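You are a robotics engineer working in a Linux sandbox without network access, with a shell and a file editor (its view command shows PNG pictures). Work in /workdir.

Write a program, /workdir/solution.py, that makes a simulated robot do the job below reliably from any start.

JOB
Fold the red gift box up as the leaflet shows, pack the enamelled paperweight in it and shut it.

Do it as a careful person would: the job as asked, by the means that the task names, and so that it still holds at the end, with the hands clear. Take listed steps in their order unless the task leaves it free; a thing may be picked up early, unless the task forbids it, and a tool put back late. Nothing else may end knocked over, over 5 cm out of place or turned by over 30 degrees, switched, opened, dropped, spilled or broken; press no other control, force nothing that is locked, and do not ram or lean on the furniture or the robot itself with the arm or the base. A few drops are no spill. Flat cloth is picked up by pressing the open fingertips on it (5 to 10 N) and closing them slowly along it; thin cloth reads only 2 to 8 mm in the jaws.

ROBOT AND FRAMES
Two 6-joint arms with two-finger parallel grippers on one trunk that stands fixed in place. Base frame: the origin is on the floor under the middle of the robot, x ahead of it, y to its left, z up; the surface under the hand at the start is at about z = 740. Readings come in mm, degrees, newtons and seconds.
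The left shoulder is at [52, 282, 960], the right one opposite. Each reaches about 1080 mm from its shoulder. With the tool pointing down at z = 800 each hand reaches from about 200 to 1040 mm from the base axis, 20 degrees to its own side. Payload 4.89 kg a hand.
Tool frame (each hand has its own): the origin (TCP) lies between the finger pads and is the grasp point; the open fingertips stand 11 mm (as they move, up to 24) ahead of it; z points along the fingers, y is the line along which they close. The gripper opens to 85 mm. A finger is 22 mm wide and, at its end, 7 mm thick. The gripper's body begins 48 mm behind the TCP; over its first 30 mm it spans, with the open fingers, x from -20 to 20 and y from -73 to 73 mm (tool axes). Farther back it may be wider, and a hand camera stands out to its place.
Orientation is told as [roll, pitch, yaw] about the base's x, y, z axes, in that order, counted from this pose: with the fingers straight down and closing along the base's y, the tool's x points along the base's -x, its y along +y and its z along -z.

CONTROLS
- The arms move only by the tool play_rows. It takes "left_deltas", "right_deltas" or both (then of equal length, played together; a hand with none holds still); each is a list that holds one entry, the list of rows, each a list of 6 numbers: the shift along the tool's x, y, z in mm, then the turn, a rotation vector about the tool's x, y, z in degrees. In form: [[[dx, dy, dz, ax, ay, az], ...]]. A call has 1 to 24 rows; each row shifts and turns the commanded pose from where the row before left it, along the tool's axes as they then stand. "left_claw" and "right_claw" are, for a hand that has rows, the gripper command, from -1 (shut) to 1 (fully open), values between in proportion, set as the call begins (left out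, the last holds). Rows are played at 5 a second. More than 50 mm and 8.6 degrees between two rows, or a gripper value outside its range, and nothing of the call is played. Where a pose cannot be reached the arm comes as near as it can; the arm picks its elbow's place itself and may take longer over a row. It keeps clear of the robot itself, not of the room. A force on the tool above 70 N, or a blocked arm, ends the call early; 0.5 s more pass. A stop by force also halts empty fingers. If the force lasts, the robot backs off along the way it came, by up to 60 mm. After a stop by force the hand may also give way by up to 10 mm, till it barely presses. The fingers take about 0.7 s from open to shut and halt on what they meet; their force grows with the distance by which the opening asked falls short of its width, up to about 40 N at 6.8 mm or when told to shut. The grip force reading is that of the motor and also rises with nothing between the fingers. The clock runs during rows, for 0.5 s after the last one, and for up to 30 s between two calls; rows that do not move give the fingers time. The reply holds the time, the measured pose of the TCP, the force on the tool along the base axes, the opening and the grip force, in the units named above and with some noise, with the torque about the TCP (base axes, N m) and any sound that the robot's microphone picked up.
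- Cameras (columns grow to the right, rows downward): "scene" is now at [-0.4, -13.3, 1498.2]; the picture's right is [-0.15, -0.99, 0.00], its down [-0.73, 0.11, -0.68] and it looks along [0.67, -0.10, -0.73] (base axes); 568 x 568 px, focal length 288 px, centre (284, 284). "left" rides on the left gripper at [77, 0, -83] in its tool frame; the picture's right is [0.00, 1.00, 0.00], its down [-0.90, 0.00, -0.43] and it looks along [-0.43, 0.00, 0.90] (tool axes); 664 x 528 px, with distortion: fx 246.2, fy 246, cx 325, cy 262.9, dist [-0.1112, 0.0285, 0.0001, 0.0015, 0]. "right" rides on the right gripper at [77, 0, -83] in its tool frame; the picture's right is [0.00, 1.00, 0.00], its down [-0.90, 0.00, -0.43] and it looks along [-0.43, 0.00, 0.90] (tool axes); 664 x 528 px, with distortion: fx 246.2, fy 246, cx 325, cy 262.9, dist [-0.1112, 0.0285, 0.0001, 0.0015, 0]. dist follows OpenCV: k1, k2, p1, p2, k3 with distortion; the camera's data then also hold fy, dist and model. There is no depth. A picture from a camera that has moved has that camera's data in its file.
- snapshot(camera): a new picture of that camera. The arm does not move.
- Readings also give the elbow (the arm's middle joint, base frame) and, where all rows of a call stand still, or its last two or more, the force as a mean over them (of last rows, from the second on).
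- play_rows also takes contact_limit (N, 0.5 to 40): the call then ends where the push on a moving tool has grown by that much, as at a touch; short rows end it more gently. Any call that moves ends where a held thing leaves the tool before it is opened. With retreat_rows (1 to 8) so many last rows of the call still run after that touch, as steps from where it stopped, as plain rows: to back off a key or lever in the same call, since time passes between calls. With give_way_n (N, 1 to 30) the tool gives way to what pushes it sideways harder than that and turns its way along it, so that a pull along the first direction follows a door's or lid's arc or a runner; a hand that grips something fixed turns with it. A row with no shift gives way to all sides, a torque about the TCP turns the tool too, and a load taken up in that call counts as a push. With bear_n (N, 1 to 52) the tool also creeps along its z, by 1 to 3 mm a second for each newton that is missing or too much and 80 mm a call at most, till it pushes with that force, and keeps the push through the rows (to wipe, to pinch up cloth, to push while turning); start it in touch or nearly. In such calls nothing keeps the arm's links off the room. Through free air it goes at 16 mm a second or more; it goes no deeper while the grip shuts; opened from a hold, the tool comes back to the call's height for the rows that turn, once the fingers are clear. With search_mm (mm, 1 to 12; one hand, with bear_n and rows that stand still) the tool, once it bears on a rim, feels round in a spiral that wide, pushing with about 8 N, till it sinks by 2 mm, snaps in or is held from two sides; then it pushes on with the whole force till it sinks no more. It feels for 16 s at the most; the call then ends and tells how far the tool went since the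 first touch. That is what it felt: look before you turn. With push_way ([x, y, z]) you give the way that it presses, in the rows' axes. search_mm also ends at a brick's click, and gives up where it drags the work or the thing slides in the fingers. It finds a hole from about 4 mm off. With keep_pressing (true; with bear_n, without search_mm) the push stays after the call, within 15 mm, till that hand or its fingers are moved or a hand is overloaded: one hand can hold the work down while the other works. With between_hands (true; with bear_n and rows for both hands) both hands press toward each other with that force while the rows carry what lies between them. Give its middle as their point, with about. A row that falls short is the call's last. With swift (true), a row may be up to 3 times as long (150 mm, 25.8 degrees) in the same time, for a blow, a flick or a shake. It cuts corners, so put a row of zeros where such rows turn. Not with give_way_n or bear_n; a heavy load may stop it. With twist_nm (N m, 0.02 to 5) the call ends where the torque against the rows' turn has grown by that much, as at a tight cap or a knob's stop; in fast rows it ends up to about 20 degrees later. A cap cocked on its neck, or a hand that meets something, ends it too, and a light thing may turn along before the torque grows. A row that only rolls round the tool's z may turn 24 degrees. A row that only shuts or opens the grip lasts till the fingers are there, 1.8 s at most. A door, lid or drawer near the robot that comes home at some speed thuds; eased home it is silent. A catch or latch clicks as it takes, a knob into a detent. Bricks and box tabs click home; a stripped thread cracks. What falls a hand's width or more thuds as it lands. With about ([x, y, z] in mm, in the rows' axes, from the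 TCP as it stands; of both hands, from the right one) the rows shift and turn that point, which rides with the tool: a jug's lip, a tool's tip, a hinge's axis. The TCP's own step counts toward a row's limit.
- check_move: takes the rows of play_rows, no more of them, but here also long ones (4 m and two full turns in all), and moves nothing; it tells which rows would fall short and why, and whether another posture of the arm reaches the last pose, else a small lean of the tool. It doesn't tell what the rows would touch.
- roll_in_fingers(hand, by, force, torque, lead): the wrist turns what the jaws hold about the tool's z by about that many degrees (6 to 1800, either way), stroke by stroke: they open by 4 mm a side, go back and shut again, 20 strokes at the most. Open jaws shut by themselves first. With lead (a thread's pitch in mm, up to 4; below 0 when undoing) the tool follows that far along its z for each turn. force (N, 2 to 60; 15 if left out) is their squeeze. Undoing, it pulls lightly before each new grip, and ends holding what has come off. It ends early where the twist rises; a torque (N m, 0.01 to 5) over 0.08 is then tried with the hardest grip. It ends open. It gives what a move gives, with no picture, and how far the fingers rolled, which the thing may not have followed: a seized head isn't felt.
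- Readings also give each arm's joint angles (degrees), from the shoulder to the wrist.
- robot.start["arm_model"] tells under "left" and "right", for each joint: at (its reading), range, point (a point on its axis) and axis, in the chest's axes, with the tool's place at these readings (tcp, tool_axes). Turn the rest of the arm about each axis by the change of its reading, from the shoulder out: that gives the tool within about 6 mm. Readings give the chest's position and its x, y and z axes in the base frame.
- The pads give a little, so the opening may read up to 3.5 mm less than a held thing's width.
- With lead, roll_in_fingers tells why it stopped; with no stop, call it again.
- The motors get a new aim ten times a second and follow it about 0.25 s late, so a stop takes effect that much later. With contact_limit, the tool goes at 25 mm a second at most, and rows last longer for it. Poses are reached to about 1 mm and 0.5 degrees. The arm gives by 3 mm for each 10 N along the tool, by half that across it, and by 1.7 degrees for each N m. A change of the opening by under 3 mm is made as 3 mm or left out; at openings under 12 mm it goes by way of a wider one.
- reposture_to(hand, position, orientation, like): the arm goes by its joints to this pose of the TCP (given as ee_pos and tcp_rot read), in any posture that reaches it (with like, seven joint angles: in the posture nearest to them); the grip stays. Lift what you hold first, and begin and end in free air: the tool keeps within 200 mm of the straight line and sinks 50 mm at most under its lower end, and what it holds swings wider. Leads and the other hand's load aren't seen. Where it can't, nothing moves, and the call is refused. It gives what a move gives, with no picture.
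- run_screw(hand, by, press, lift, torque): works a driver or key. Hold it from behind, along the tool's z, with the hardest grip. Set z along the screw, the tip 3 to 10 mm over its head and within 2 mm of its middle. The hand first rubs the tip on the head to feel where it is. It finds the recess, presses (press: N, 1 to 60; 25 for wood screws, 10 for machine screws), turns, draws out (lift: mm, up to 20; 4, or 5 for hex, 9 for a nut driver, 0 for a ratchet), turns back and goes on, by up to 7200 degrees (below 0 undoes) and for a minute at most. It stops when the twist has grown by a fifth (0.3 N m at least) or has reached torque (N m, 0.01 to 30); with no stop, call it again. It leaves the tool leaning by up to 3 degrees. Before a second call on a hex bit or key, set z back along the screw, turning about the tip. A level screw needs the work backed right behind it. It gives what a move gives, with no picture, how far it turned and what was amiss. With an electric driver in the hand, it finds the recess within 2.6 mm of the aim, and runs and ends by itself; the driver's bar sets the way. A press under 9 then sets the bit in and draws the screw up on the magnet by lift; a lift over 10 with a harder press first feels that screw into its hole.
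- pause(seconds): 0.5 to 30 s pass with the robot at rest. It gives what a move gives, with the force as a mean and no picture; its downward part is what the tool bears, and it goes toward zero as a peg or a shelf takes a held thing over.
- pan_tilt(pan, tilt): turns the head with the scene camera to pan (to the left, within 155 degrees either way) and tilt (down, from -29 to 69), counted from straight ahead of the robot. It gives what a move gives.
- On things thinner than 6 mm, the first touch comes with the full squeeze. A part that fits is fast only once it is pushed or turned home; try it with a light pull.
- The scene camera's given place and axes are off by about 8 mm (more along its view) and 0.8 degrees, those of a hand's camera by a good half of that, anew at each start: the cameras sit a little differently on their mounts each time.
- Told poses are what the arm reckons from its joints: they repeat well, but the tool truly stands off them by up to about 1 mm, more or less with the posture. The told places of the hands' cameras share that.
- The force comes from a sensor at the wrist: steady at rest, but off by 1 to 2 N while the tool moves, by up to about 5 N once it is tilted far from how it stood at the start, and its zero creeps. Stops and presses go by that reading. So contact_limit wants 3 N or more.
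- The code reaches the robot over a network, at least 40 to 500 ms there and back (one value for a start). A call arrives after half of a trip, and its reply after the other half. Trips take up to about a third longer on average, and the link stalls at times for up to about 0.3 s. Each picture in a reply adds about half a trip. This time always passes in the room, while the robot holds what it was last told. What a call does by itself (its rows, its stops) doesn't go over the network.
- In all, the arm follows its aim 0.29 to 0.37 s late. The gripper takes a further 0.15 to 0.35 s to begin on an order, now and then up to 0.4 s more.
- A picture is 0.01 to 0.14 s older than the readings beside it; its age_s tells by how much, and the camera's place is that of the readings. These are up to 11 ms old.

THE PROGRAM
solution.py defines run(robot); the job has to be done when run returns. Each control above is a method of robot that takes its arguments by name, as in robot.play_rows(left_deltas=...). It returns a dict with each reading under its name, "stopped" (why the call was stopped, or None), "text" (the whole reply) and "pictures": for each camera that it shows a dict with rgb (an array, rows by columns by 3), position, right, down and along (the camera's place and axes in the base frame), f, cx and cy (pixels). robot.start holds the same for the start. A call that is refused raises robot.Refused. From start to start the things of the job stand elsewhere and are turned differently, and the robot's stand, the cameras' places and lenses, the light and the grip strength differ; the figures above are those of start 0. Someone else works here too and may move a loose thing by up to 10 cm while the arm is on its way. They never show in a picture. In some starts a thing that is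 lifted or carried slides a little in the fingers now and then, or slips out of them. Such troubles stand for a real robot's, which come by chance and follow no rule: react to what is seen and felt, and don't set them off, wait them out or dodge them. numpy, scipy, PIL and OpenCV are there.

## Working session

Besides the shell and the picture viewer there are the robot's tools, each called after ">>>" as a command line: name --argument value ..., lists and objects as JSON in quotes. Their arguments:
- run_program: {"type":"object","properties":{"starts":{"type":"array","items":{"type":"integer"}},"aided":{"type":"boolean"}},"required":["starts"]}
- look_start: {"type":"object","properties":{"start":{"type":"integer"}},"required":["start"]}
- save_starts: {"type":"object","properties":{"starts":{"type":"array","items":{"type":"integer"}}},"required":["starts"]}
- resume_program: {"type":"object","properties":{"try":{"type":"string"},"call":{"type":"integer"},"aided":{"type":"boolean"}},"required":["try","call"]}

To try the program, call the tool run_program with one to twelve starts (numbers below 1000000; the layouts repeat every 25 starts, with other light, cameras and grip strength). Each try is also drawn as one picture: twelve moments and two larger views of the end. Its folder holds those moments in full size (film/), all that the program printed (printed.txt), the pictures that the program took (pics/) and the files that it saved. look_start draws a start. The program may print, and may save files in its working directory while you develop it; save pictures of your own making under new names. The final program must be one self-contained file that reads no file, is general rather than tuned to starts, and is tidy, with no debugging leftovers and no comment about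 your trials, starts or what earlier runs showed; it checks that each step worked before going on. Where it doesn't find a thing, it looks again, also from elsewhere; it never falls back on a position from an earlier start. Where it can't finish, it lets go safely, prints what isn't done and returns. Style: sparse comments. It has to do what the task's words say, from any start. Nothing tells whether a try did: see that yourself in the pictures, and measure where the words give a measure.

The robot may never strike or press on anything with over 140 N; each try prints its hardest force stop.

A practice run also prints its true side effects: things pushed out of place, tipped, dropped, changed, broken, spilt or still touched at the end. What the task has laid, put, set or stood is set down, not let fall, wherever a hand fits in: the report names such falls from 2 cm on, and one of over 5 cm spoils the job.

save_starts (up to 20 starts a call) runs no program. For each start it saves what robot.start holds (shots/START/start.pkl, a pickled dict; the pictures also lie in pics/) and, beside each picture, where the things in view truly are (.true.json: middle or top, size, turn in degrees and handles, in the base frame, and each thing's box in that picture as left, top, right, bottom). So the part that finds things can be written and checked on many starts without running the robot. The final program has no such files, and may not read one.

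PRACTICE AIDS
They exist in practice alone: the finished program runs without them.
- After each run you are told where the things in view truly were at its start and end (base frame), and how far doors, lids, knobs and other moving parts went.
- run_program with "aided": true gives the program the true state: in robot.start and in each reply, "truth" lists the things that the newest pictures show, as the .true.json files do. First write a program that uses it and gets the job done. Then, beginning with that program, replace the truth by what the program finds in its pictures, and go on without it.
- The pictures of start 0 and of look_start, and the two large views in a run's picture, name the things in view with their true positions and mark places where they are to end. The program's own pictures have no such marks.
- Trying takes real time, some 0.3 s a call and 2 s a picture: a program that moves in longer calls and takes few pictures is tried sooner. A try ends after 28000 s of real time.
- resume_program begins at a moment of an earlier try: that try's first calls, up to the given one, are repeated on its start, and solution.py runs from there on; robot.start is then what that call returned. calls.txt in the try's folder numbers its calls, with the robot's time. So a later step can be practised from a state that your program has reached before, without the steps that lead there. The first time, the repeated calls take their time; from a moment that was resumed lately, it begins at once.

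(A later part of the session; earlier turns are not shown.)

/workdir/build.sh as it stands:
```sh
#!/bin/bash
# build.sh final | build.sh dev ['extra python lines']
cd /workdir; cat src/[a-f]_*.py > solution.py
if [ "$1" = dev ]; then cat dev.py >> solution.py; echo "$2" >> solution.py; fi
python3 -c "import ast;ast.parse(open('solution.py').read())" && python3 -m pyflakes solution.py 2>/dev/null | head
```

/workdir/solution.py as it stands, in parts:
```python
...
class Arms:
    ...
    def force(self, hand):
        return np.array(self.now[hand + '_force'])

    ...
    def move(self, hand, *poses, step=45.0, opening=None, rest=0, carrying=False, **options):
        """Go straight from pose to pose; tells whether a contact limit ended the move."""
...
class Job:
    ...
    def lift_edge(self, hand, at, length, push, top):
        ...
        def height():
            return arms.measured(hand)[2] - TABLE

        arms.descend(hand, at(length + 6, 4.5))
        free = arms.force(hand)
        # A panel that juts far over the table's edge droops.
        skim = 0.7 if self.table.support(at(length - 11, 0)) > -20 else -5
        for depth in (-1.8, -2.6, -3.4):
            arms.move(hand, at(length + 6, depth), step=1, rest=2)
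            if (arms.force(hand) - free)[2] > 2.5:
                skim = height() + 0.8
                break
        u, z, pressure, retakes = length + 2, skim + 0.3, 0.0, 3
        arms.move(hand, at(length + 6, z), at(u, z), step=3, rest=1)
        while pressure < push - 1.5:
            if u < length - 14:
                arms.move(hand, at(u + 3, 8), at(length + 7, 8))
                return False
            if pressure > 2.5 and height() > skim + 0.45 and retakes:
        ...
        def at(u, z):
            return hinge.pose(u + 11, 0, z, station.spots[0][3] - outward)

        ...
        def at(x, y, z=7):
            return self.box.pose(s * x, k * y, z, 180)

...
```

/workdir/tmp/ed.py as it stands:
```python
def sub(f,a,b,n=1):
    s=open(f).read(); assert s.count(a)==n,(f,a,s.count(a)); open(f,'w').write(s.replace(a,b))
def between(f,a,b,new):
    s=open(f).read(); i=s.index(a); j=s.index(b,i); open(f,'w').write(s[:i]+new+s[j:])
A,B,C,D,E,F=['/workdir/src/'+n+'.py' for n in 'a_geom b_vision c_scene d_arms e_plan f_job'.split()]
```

View /workdir/tmp/b.png

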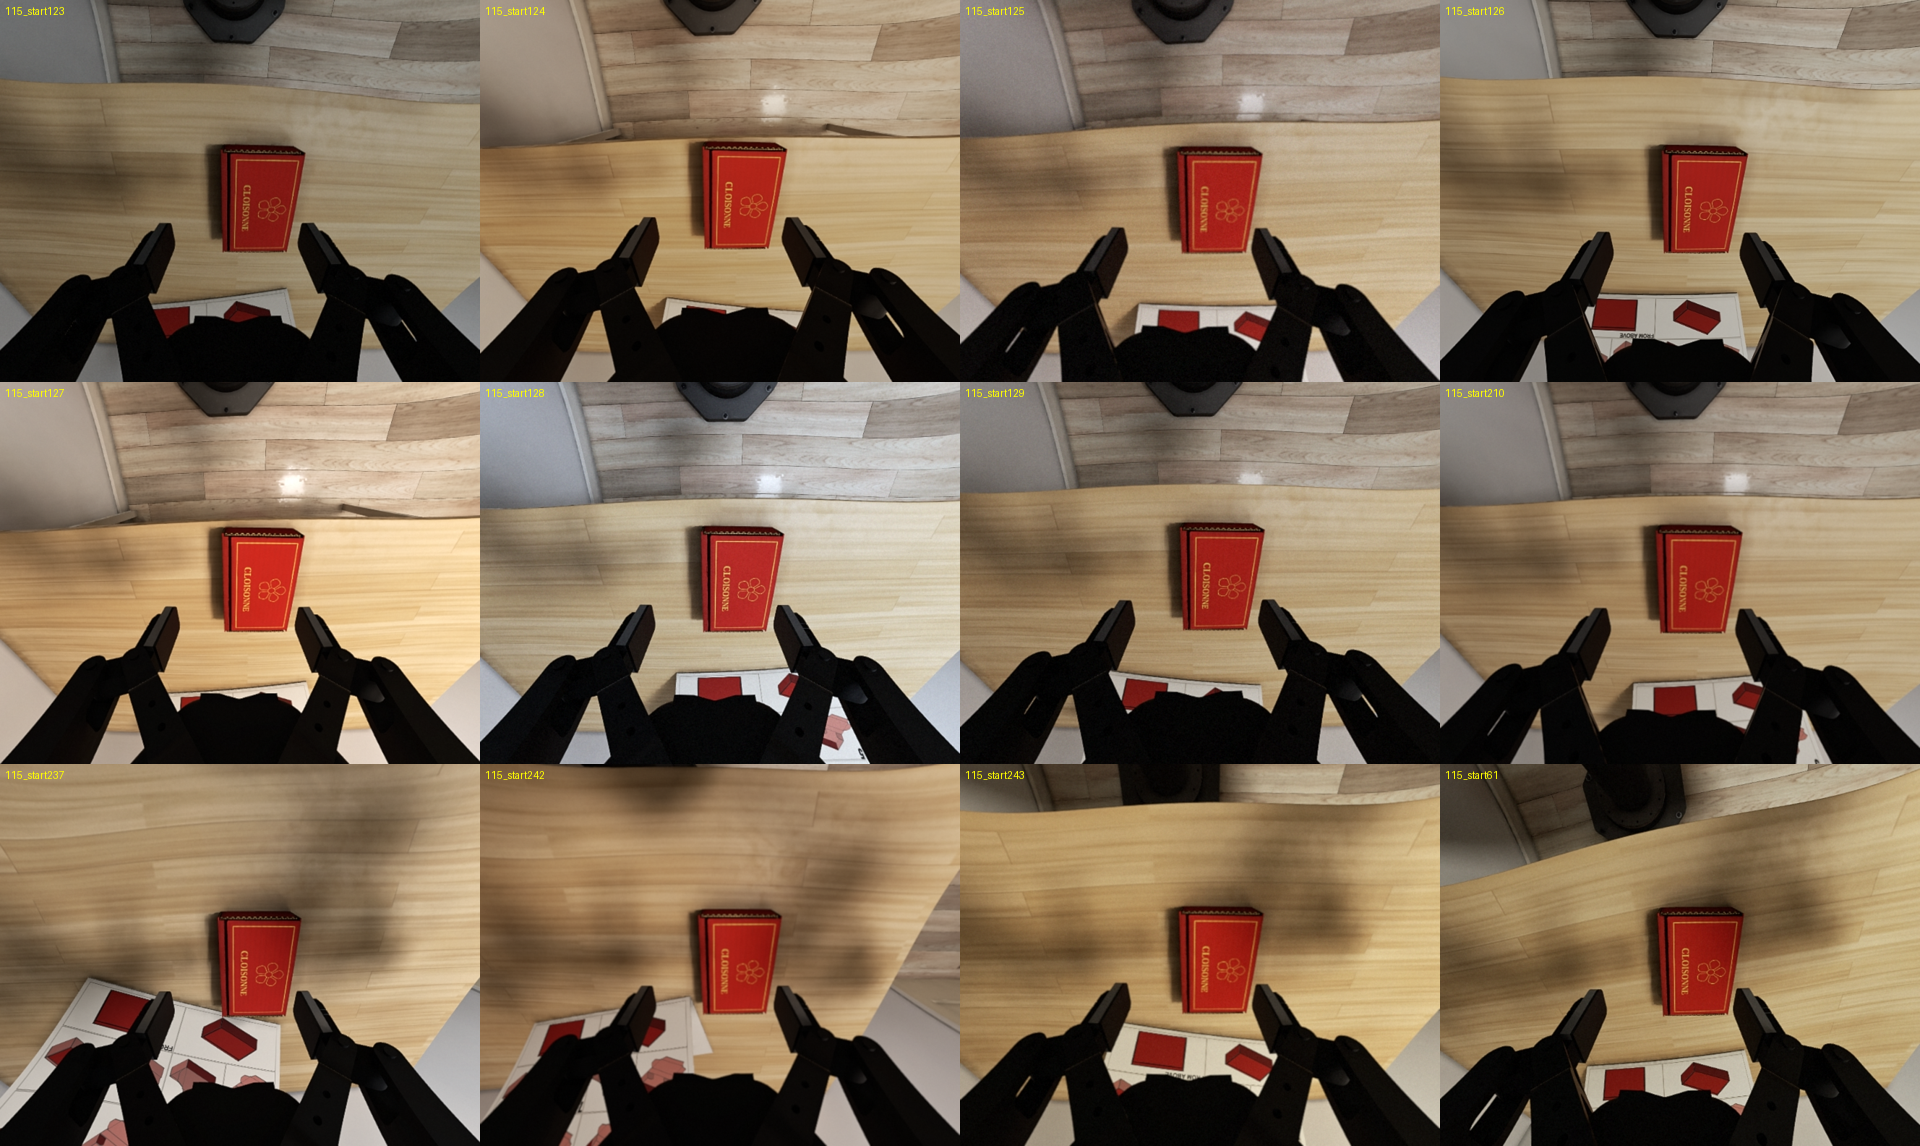

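View /workdir/tmp/a.png

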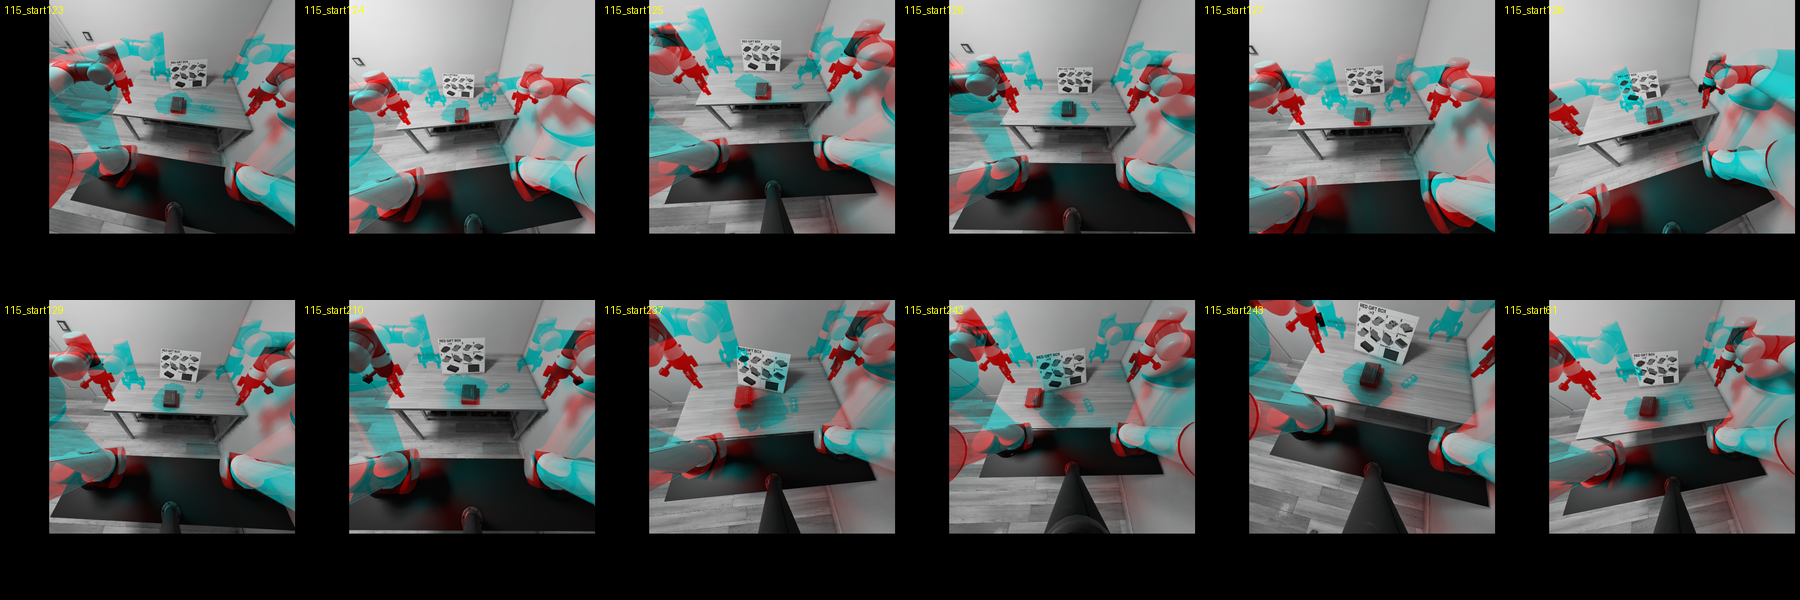

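```bash
cd /workdir && sed -n 30,75p runs/115_start242/calls.txt | tr '\n' ';'; ls runs/115_start242/pics | grep png | head -30 | tr '\n' ' '; echo; grep -A8 "slide" runs/*/log.txt | grep -E "slide|F\[" | awk '{print}' | grep -E "slide" | cut -c1-110
```

```text
30 44.5 s snapshot;31 44.9 s check_move;32 48.7 s play_rows;33 50.9 s check_move;34 53.3 s play_rows;35 53.5 s snapshot;36 55.1 s play_rows;37 57.8 s play_rows;38 59.0 s play_rows;39 60.5 s play_rows;40 62.1 s play_rows;41 64.0 s play_rows;42 64.2 s check_move;43 66.2 s play_rows;44 66.4 s snapshot;45 68.1 s play_rows;46 68.3 s snapshot;47 69.8 s play_rows;48 72.6 s play_rows;49 73.8 s play_rows;50 75.3 s play_rows;51 76.9 s play_rows;52 78.2 s play_rows;53 78.4 s check_move;54 80.4 s play_rows;55 80.6 s snapshot;56 81.8 s check_move;57 84.6 s play_rows;58 84.8 s check_move;59 88.0 s play_rows;60 88.2 s snapshot;61 89.7 s play_rows;62 92.5 s play_rows;63 93.7 s play_rows;64 95.1 s play_rows;65 96.7 s play_rows;66 96.9 s check_move;67 100.2 s play_rows;68 100.4 s snapshot;69 101.9 s play_rows;70 105.2 s play_rows;71 107.5 s play_rows;72 107.7 s check_move;73 109.7 s play_rows;74 109.8 s check_move;75 111.9 s play_rows;000_left.png 000_right.png 000_scene.png 006_scene.png 007_scene.png 010_left.png 014_left.png 016_left.png 020_left.png 026_right.png 029_right.png 032_right.png 035_right.png 042_left.png 053_left.png 055_left.png 067_left.png 073_right.png 083_left.png 097_scene.png 100_left.png 106_right.png 116_left.png 135_left.png 143_left.png 153_left.png 158_right.png 167_left.png 189_left.png 198_left.png 
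runs/041_start7/log.txt:   slide [832. 140.]7 -> [808. 120.]7 got [800. 114.]7
runs/043_start21/log.txt:   slide [860.  51.]129 -> [824.  30.]129       @23 l [  3.7  70.2 128.3] F[-0.9  0.5
runs/043_start8/log.txt:   slide [831. 139.]-16 -> [792. 110.]-16       @23 l [-16.   22.3 130.6] F[-0.2  1.2 
runs/051_start17/log.txt:   slide [361. 123.]-38 -> [392. -80.]-38       @23 l [-155.2  290.9  149.6] F[-0.4 -
runs/053_start17/log.txt:   slide [361. 123.]-38 -> [368.  30.]-38       @23 l [-154.4  291.4  150. ] F[-0.7  
runs/055_start17/log.txt:   slide [361. 123.]-38 -> [368.  30.]-38       @32 l [-146.8  297.9  149.6] F[-0.6 -
runs/055_start8/log.txt:   slide [831. 139.]-16 -> [792. 110.]-16       @32 l [-14.9  25.9 129. ] F[-0.3  1.1 
runs/071_start21/log.txt:   slide [860.  51.]129 -> [824.  30.]129       @32 l [  2.9  69.2 131.8] F[-1.6  0.6
runs/074_start33/log.txt:   slide [831. 139.]-15 -> [792. 110.]-15       @33 l [-15.6  24.9 131.1] F[1.2 0.5 0
runs/085_start58/log.txt:   slide [831. 137.]-15 -> [792. 110.]-15       @33 l [-16.4  25.2 129.2] F[-0.7  0.2
runs/094_start117/log.txt:   slide [361. 123.]-38 -> [472. 370.]-38       @34 l [ -6.9  68.4 129.8] F[-0.1  0.
runs/094_start117/log.txt:   slide [368. 182.]-49 -> [464. 370.]-49       @45 l [ -9.4  67.9 129.2] F[ 0.3  0.
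runs/094_start117/log.txt:   slide [376. 226.]-56 -> [448. 370.]-56       @56 l [-11.9  66.3 129.4] F[ 0.1 -0.
runs/094_start117/log.txt:   slide [382. 265.]-62 -> [440. 370.]-62       @67 l [-13.1  64.8 129.5] F[ 0.2 -0.
runs/094_start117/log.txt:   slide [390. 303.]-68 -> [432. 370.]-68       @78 l [-14.7  64.4 129.4] F[0.3 0.3 
runs/094_start92/log.txt:   slide [361. 124.]-38 -> [472. 370.]-38       @34 l [ -6.9  67.8 129.9] F[ 0.1 -0.1
runs/094_start92/log.txt:   slide [370. 179.]-48 -> [464. 370.]-48       @45 l [ -9.2  67.4 129.6] F[ 0.4 -0.5
runs/094_start92/log.txt:   slide [377. 225.]-55 -> [448. 370.]-55       @56 l [-12.5  66.4 130.6] F[ 0.5 -0.1
runs/094_start92/log.txt:   slide [389. 273.]-63 -> [440. 370.]-63       @67 l [-14.8  64.  129.3] F[ 0.2  0.2
runs/094_start92/log.txt:   slide [398. 311.]-69 -> [440. 370.]-69       @78 l [-14.3  64.3 130.2] F[ 0.2 -0.2
runs/109_start217/log.txt:   slide [361. 124.]-38 -> [360.  90.]-38       @33 l [ 14.6  23.6 130.7] F[-0.2  0.
runs/114_start196/log.txt:   slide [860.  49.]129 -> [824.  30.]129       @34 l [  4.9  70.6 131.1] F[1.2 1.  
runs/114_start217/log.txt:   slide [361. 124.]-38 -> [360.  90.]-38       @33 l [ 14.7  23.2 131. ] F[-0.3  0.
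runs/114_start217/log.txt:   slide [363. 114.]-37 -> [360. 100.]-37       @44 l [ 11.7  21.3 130.1] F[ 0.1  0.
```

```bash
cd /workdir && ./build.sh dev "
def run(robot):
    a=Arms(robot); p=a.aim[LEFT].copy(); _print(p.round(1), robot.start['left_joint angles'])
    for step in (1,0.5,0.25):
        out=[]
        for k in range(8):
            q=p+[0,1.5*k,0,0,0,0]
            a.settle(LEFT,at_height(q,4.5),step=3); f0=a.force(LEFT)
            a.move(LEFT,at_height(q,1.5),step=1)
            try: t=a.move(LEFT,at_height(q,-1.8),step=step,rest=2,contact_limit=15)
            except Trouble as e: t='HARD'
            out.append(f'{t}:{(a.force(LEFT)-f0)[2]:.0f}@{a.measured(LEFT)[2]-TABLE:.1f}')
        _print(step,' '.join(out))
    a.settle(LEFT,at_height(p,30))
"
```

```text
(no output)
```

>>> resume_program --try "115_start242" --call 70

```text
start 242: the program ran to its end; ended at 252 s after 73 calls; force stops 0; side effects: gift is still touched; picture: runs/116_start242/film.png
truly, at the start (base frame, mm): red gift box middle [361.0, 124.0, 741.0], turned -38.0 degrees; enamelled paperweight middle [399.0, -149.0, 751.0], turned 18.0 degrees; red gift box inside top [362.0, 125.0, 743.0], turned -38.0 degrees; red gift box lid flap middle [497.0, 296.0, 741.0], turned to 0.0 degrees (shut 90.0, open 0.0); red gift box right lid wing middle [536.0, 181.0, 741.0], turned to 0.0 degrees (shut 90.0, open 0.0); red gift box lid middle [455.0, 243.0, 741.0], turned to -0.0 degrees (shut 90.0, open 0.0); box leaflet middle [703.0, 72.0, 873.0], turned -75.0 degrees; red gift box left lid wing middle [376.0, 308.0, 741.0], turned to 0.0 degrees (shut 90.0, open 0.0); red gift box back wall middle [409.0, 185.0, 741.0], turned to -0.0 degrees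 (shut 90.0, open 0.0); red gift box right back ear middle [497.0, 115.0, 741.0], turned to 0.0 degrees (shut 90.0, open 0.0); red gift box left back ear middle [320.0, 255.0, 741.0], turned to 0.0 degrees (shut 90.0, open 0.0); red gift box right front ear middle [399.0, -9.0, 741.0], turned to -0.0 degrees (shut 90.0, open 0.0); red gift box right side middle [449.0, 54.0, 741.0], turned to 0.0 degrees (shut 90.0, open 0.0); red gift box left side middle [272.0, 194.0, 741.0], turned to 0.0 degrees (shut 90.0, open 0.0)
truly, at the end (base frame, mm): red gift box middle [360.0, 100.0, 741.0], turned -37.0 degrees; enamelled paperweight middle [399.0, -149.0, 751.0], turned 18.0 degrees; red gift box inside top [361.0, 101.0, 743.0], turned -37.0 degrees; red gift box left side middle [270.0, 169.0, 742.0], turned to 0.2 degrees (shut 90.0, open 0.0); red gift box front wall middle [313.0, 38.0, 742.0], turned to 0.1 degrees (shut 90.0, open 0.0); red gift box right side middle [451.0, 32.0, 742.0], turned to 0.2 degrees (shut 90.0, open 0.0); red gift box back wall middle [408.0, 162.0, 741.0], turned to 0.1 degrees (shut 90.0, open 0.0); red gift box left front ear middle [222.0, 104.0, 742.0], turned to -0.0 degrees (shut 90.0, open 0.0); red gift box wall top middle [298.0, 18.0, 742.0], turned to -0.0 degrees (shut 90.0, open 0.0); red gift box right front ear middle [402.0, -32.0, 742.0], turned to 0.0 degrees (shut 90.0, open 0.0); red gift box right back ear middle [497.0, 94.0, 742.0], turned to 0.2 degrees (shut 90.0, open 0.0); red gift box inner wall middle [283.0, -2.0, 742.0], turned to -0.0 degrees (shut 90.0, open 0.0); red gift box lid middle [452.0, 221.0, 742.0], turned to -0.1 degrees (shut 90.0, open 0.0); red gift box left lid wing middle [372.0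, 285.0, 742.0], turned to 0.1 degrees (shut 90.0, open 0.0); red gift box right lid wing middle [535.0, 161.0, 742.0], turned to 0.0 degrees (shut 90.0, open 0.0); red gift box lid flap middle [493.0, 275.0, 742.0], turned to -0.0 degrees (shut 90.0, open 0.0)
truly, parts that move: red gift box lid flap turns from 90 (shut) to 0 (open) degrees: 0 at the start, 0 to 0 on the way, -0 at the end; red gift box right lid wing turns from 90 (shut) to 0 (open) degrees: 0 at the start, 0 to 0 on the way, 0 at the end; red gift box lid turns from 90 (shut) to 0 (open) degrees: -0 at the start, -0.1 to -0 on the way, -0.1 at the end; red gift box left lid wing turns from 90 (shut) to 0 (open) degrees: 0 at the start, 0 to 0.1 on the way, 0.1 at the end; red gift box back wall turns from 90 (shut) to 0 (open) degrees: -0 at the start, -0 to 0.1 on the way, 0.1 at the end; red gift box right back ear turns from 90 (shut) to 0 (open) degrees: 0 at the start, 0 to 0.2 on the way, 0.2 at the end; red gift box left back ear turns from 90 (shut) to 0 (open) degrees: 0 at the start, 0 to 0.2 on the way, 0.2 at the end; red gift box right front ear turns from 90 (shut) to 0 (open) degrees: -0 at the start, -0 to -0 on the way, 0 at the end
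[238.7 192.5 745.4 142.2  -0.1  -0.2] [24.4, 4.6, 0.0, 157.1, 161.8, 90.2, -13.4]
1 False:5@-0.2 False:7@-0.1 False:3@-0.2 False:4@-0.4 False:7@-0.2 False:4@-0.2 True:1@0.0 False:4@-0.2
0.5 False:6@-0.1 False:6@-0.3 False:7@-0.2 False:7@-0.1 False:7@-0.1 False:7@-0.3 False:7@-0.2 False:8@-0.1
0.25 False:8@-0.3 False:7@-0.3 False:0@-0.2 False:7@-0.1 False:1@-0.1 False:4@-0.2 False:4@-0.1 False:4@-0.1
```

```bash
cd /workdir && python3 - <<'E'
import sys; sys.path.insert(0,'tmp')
from ed import *
sub(F,"""            arms.move(hand, at(length + 6, depth), step=1, rest=2)
            if (arms.force(hand) - free)[2] > 2.5:
""","""            touched = arms.move(hand, at(length + 6, depth), step=0.5, rest=2, contact_limit=15)
            if touched or (arms.force(hand) - free)[2] > 2.5:
""")
E
./build.sh final; grep -c "truth\|pickle" solution.py; rm -rf old/src_117; cp -r src old/src_117; cp solution.py old/solution_117.py
```

```text
0
```

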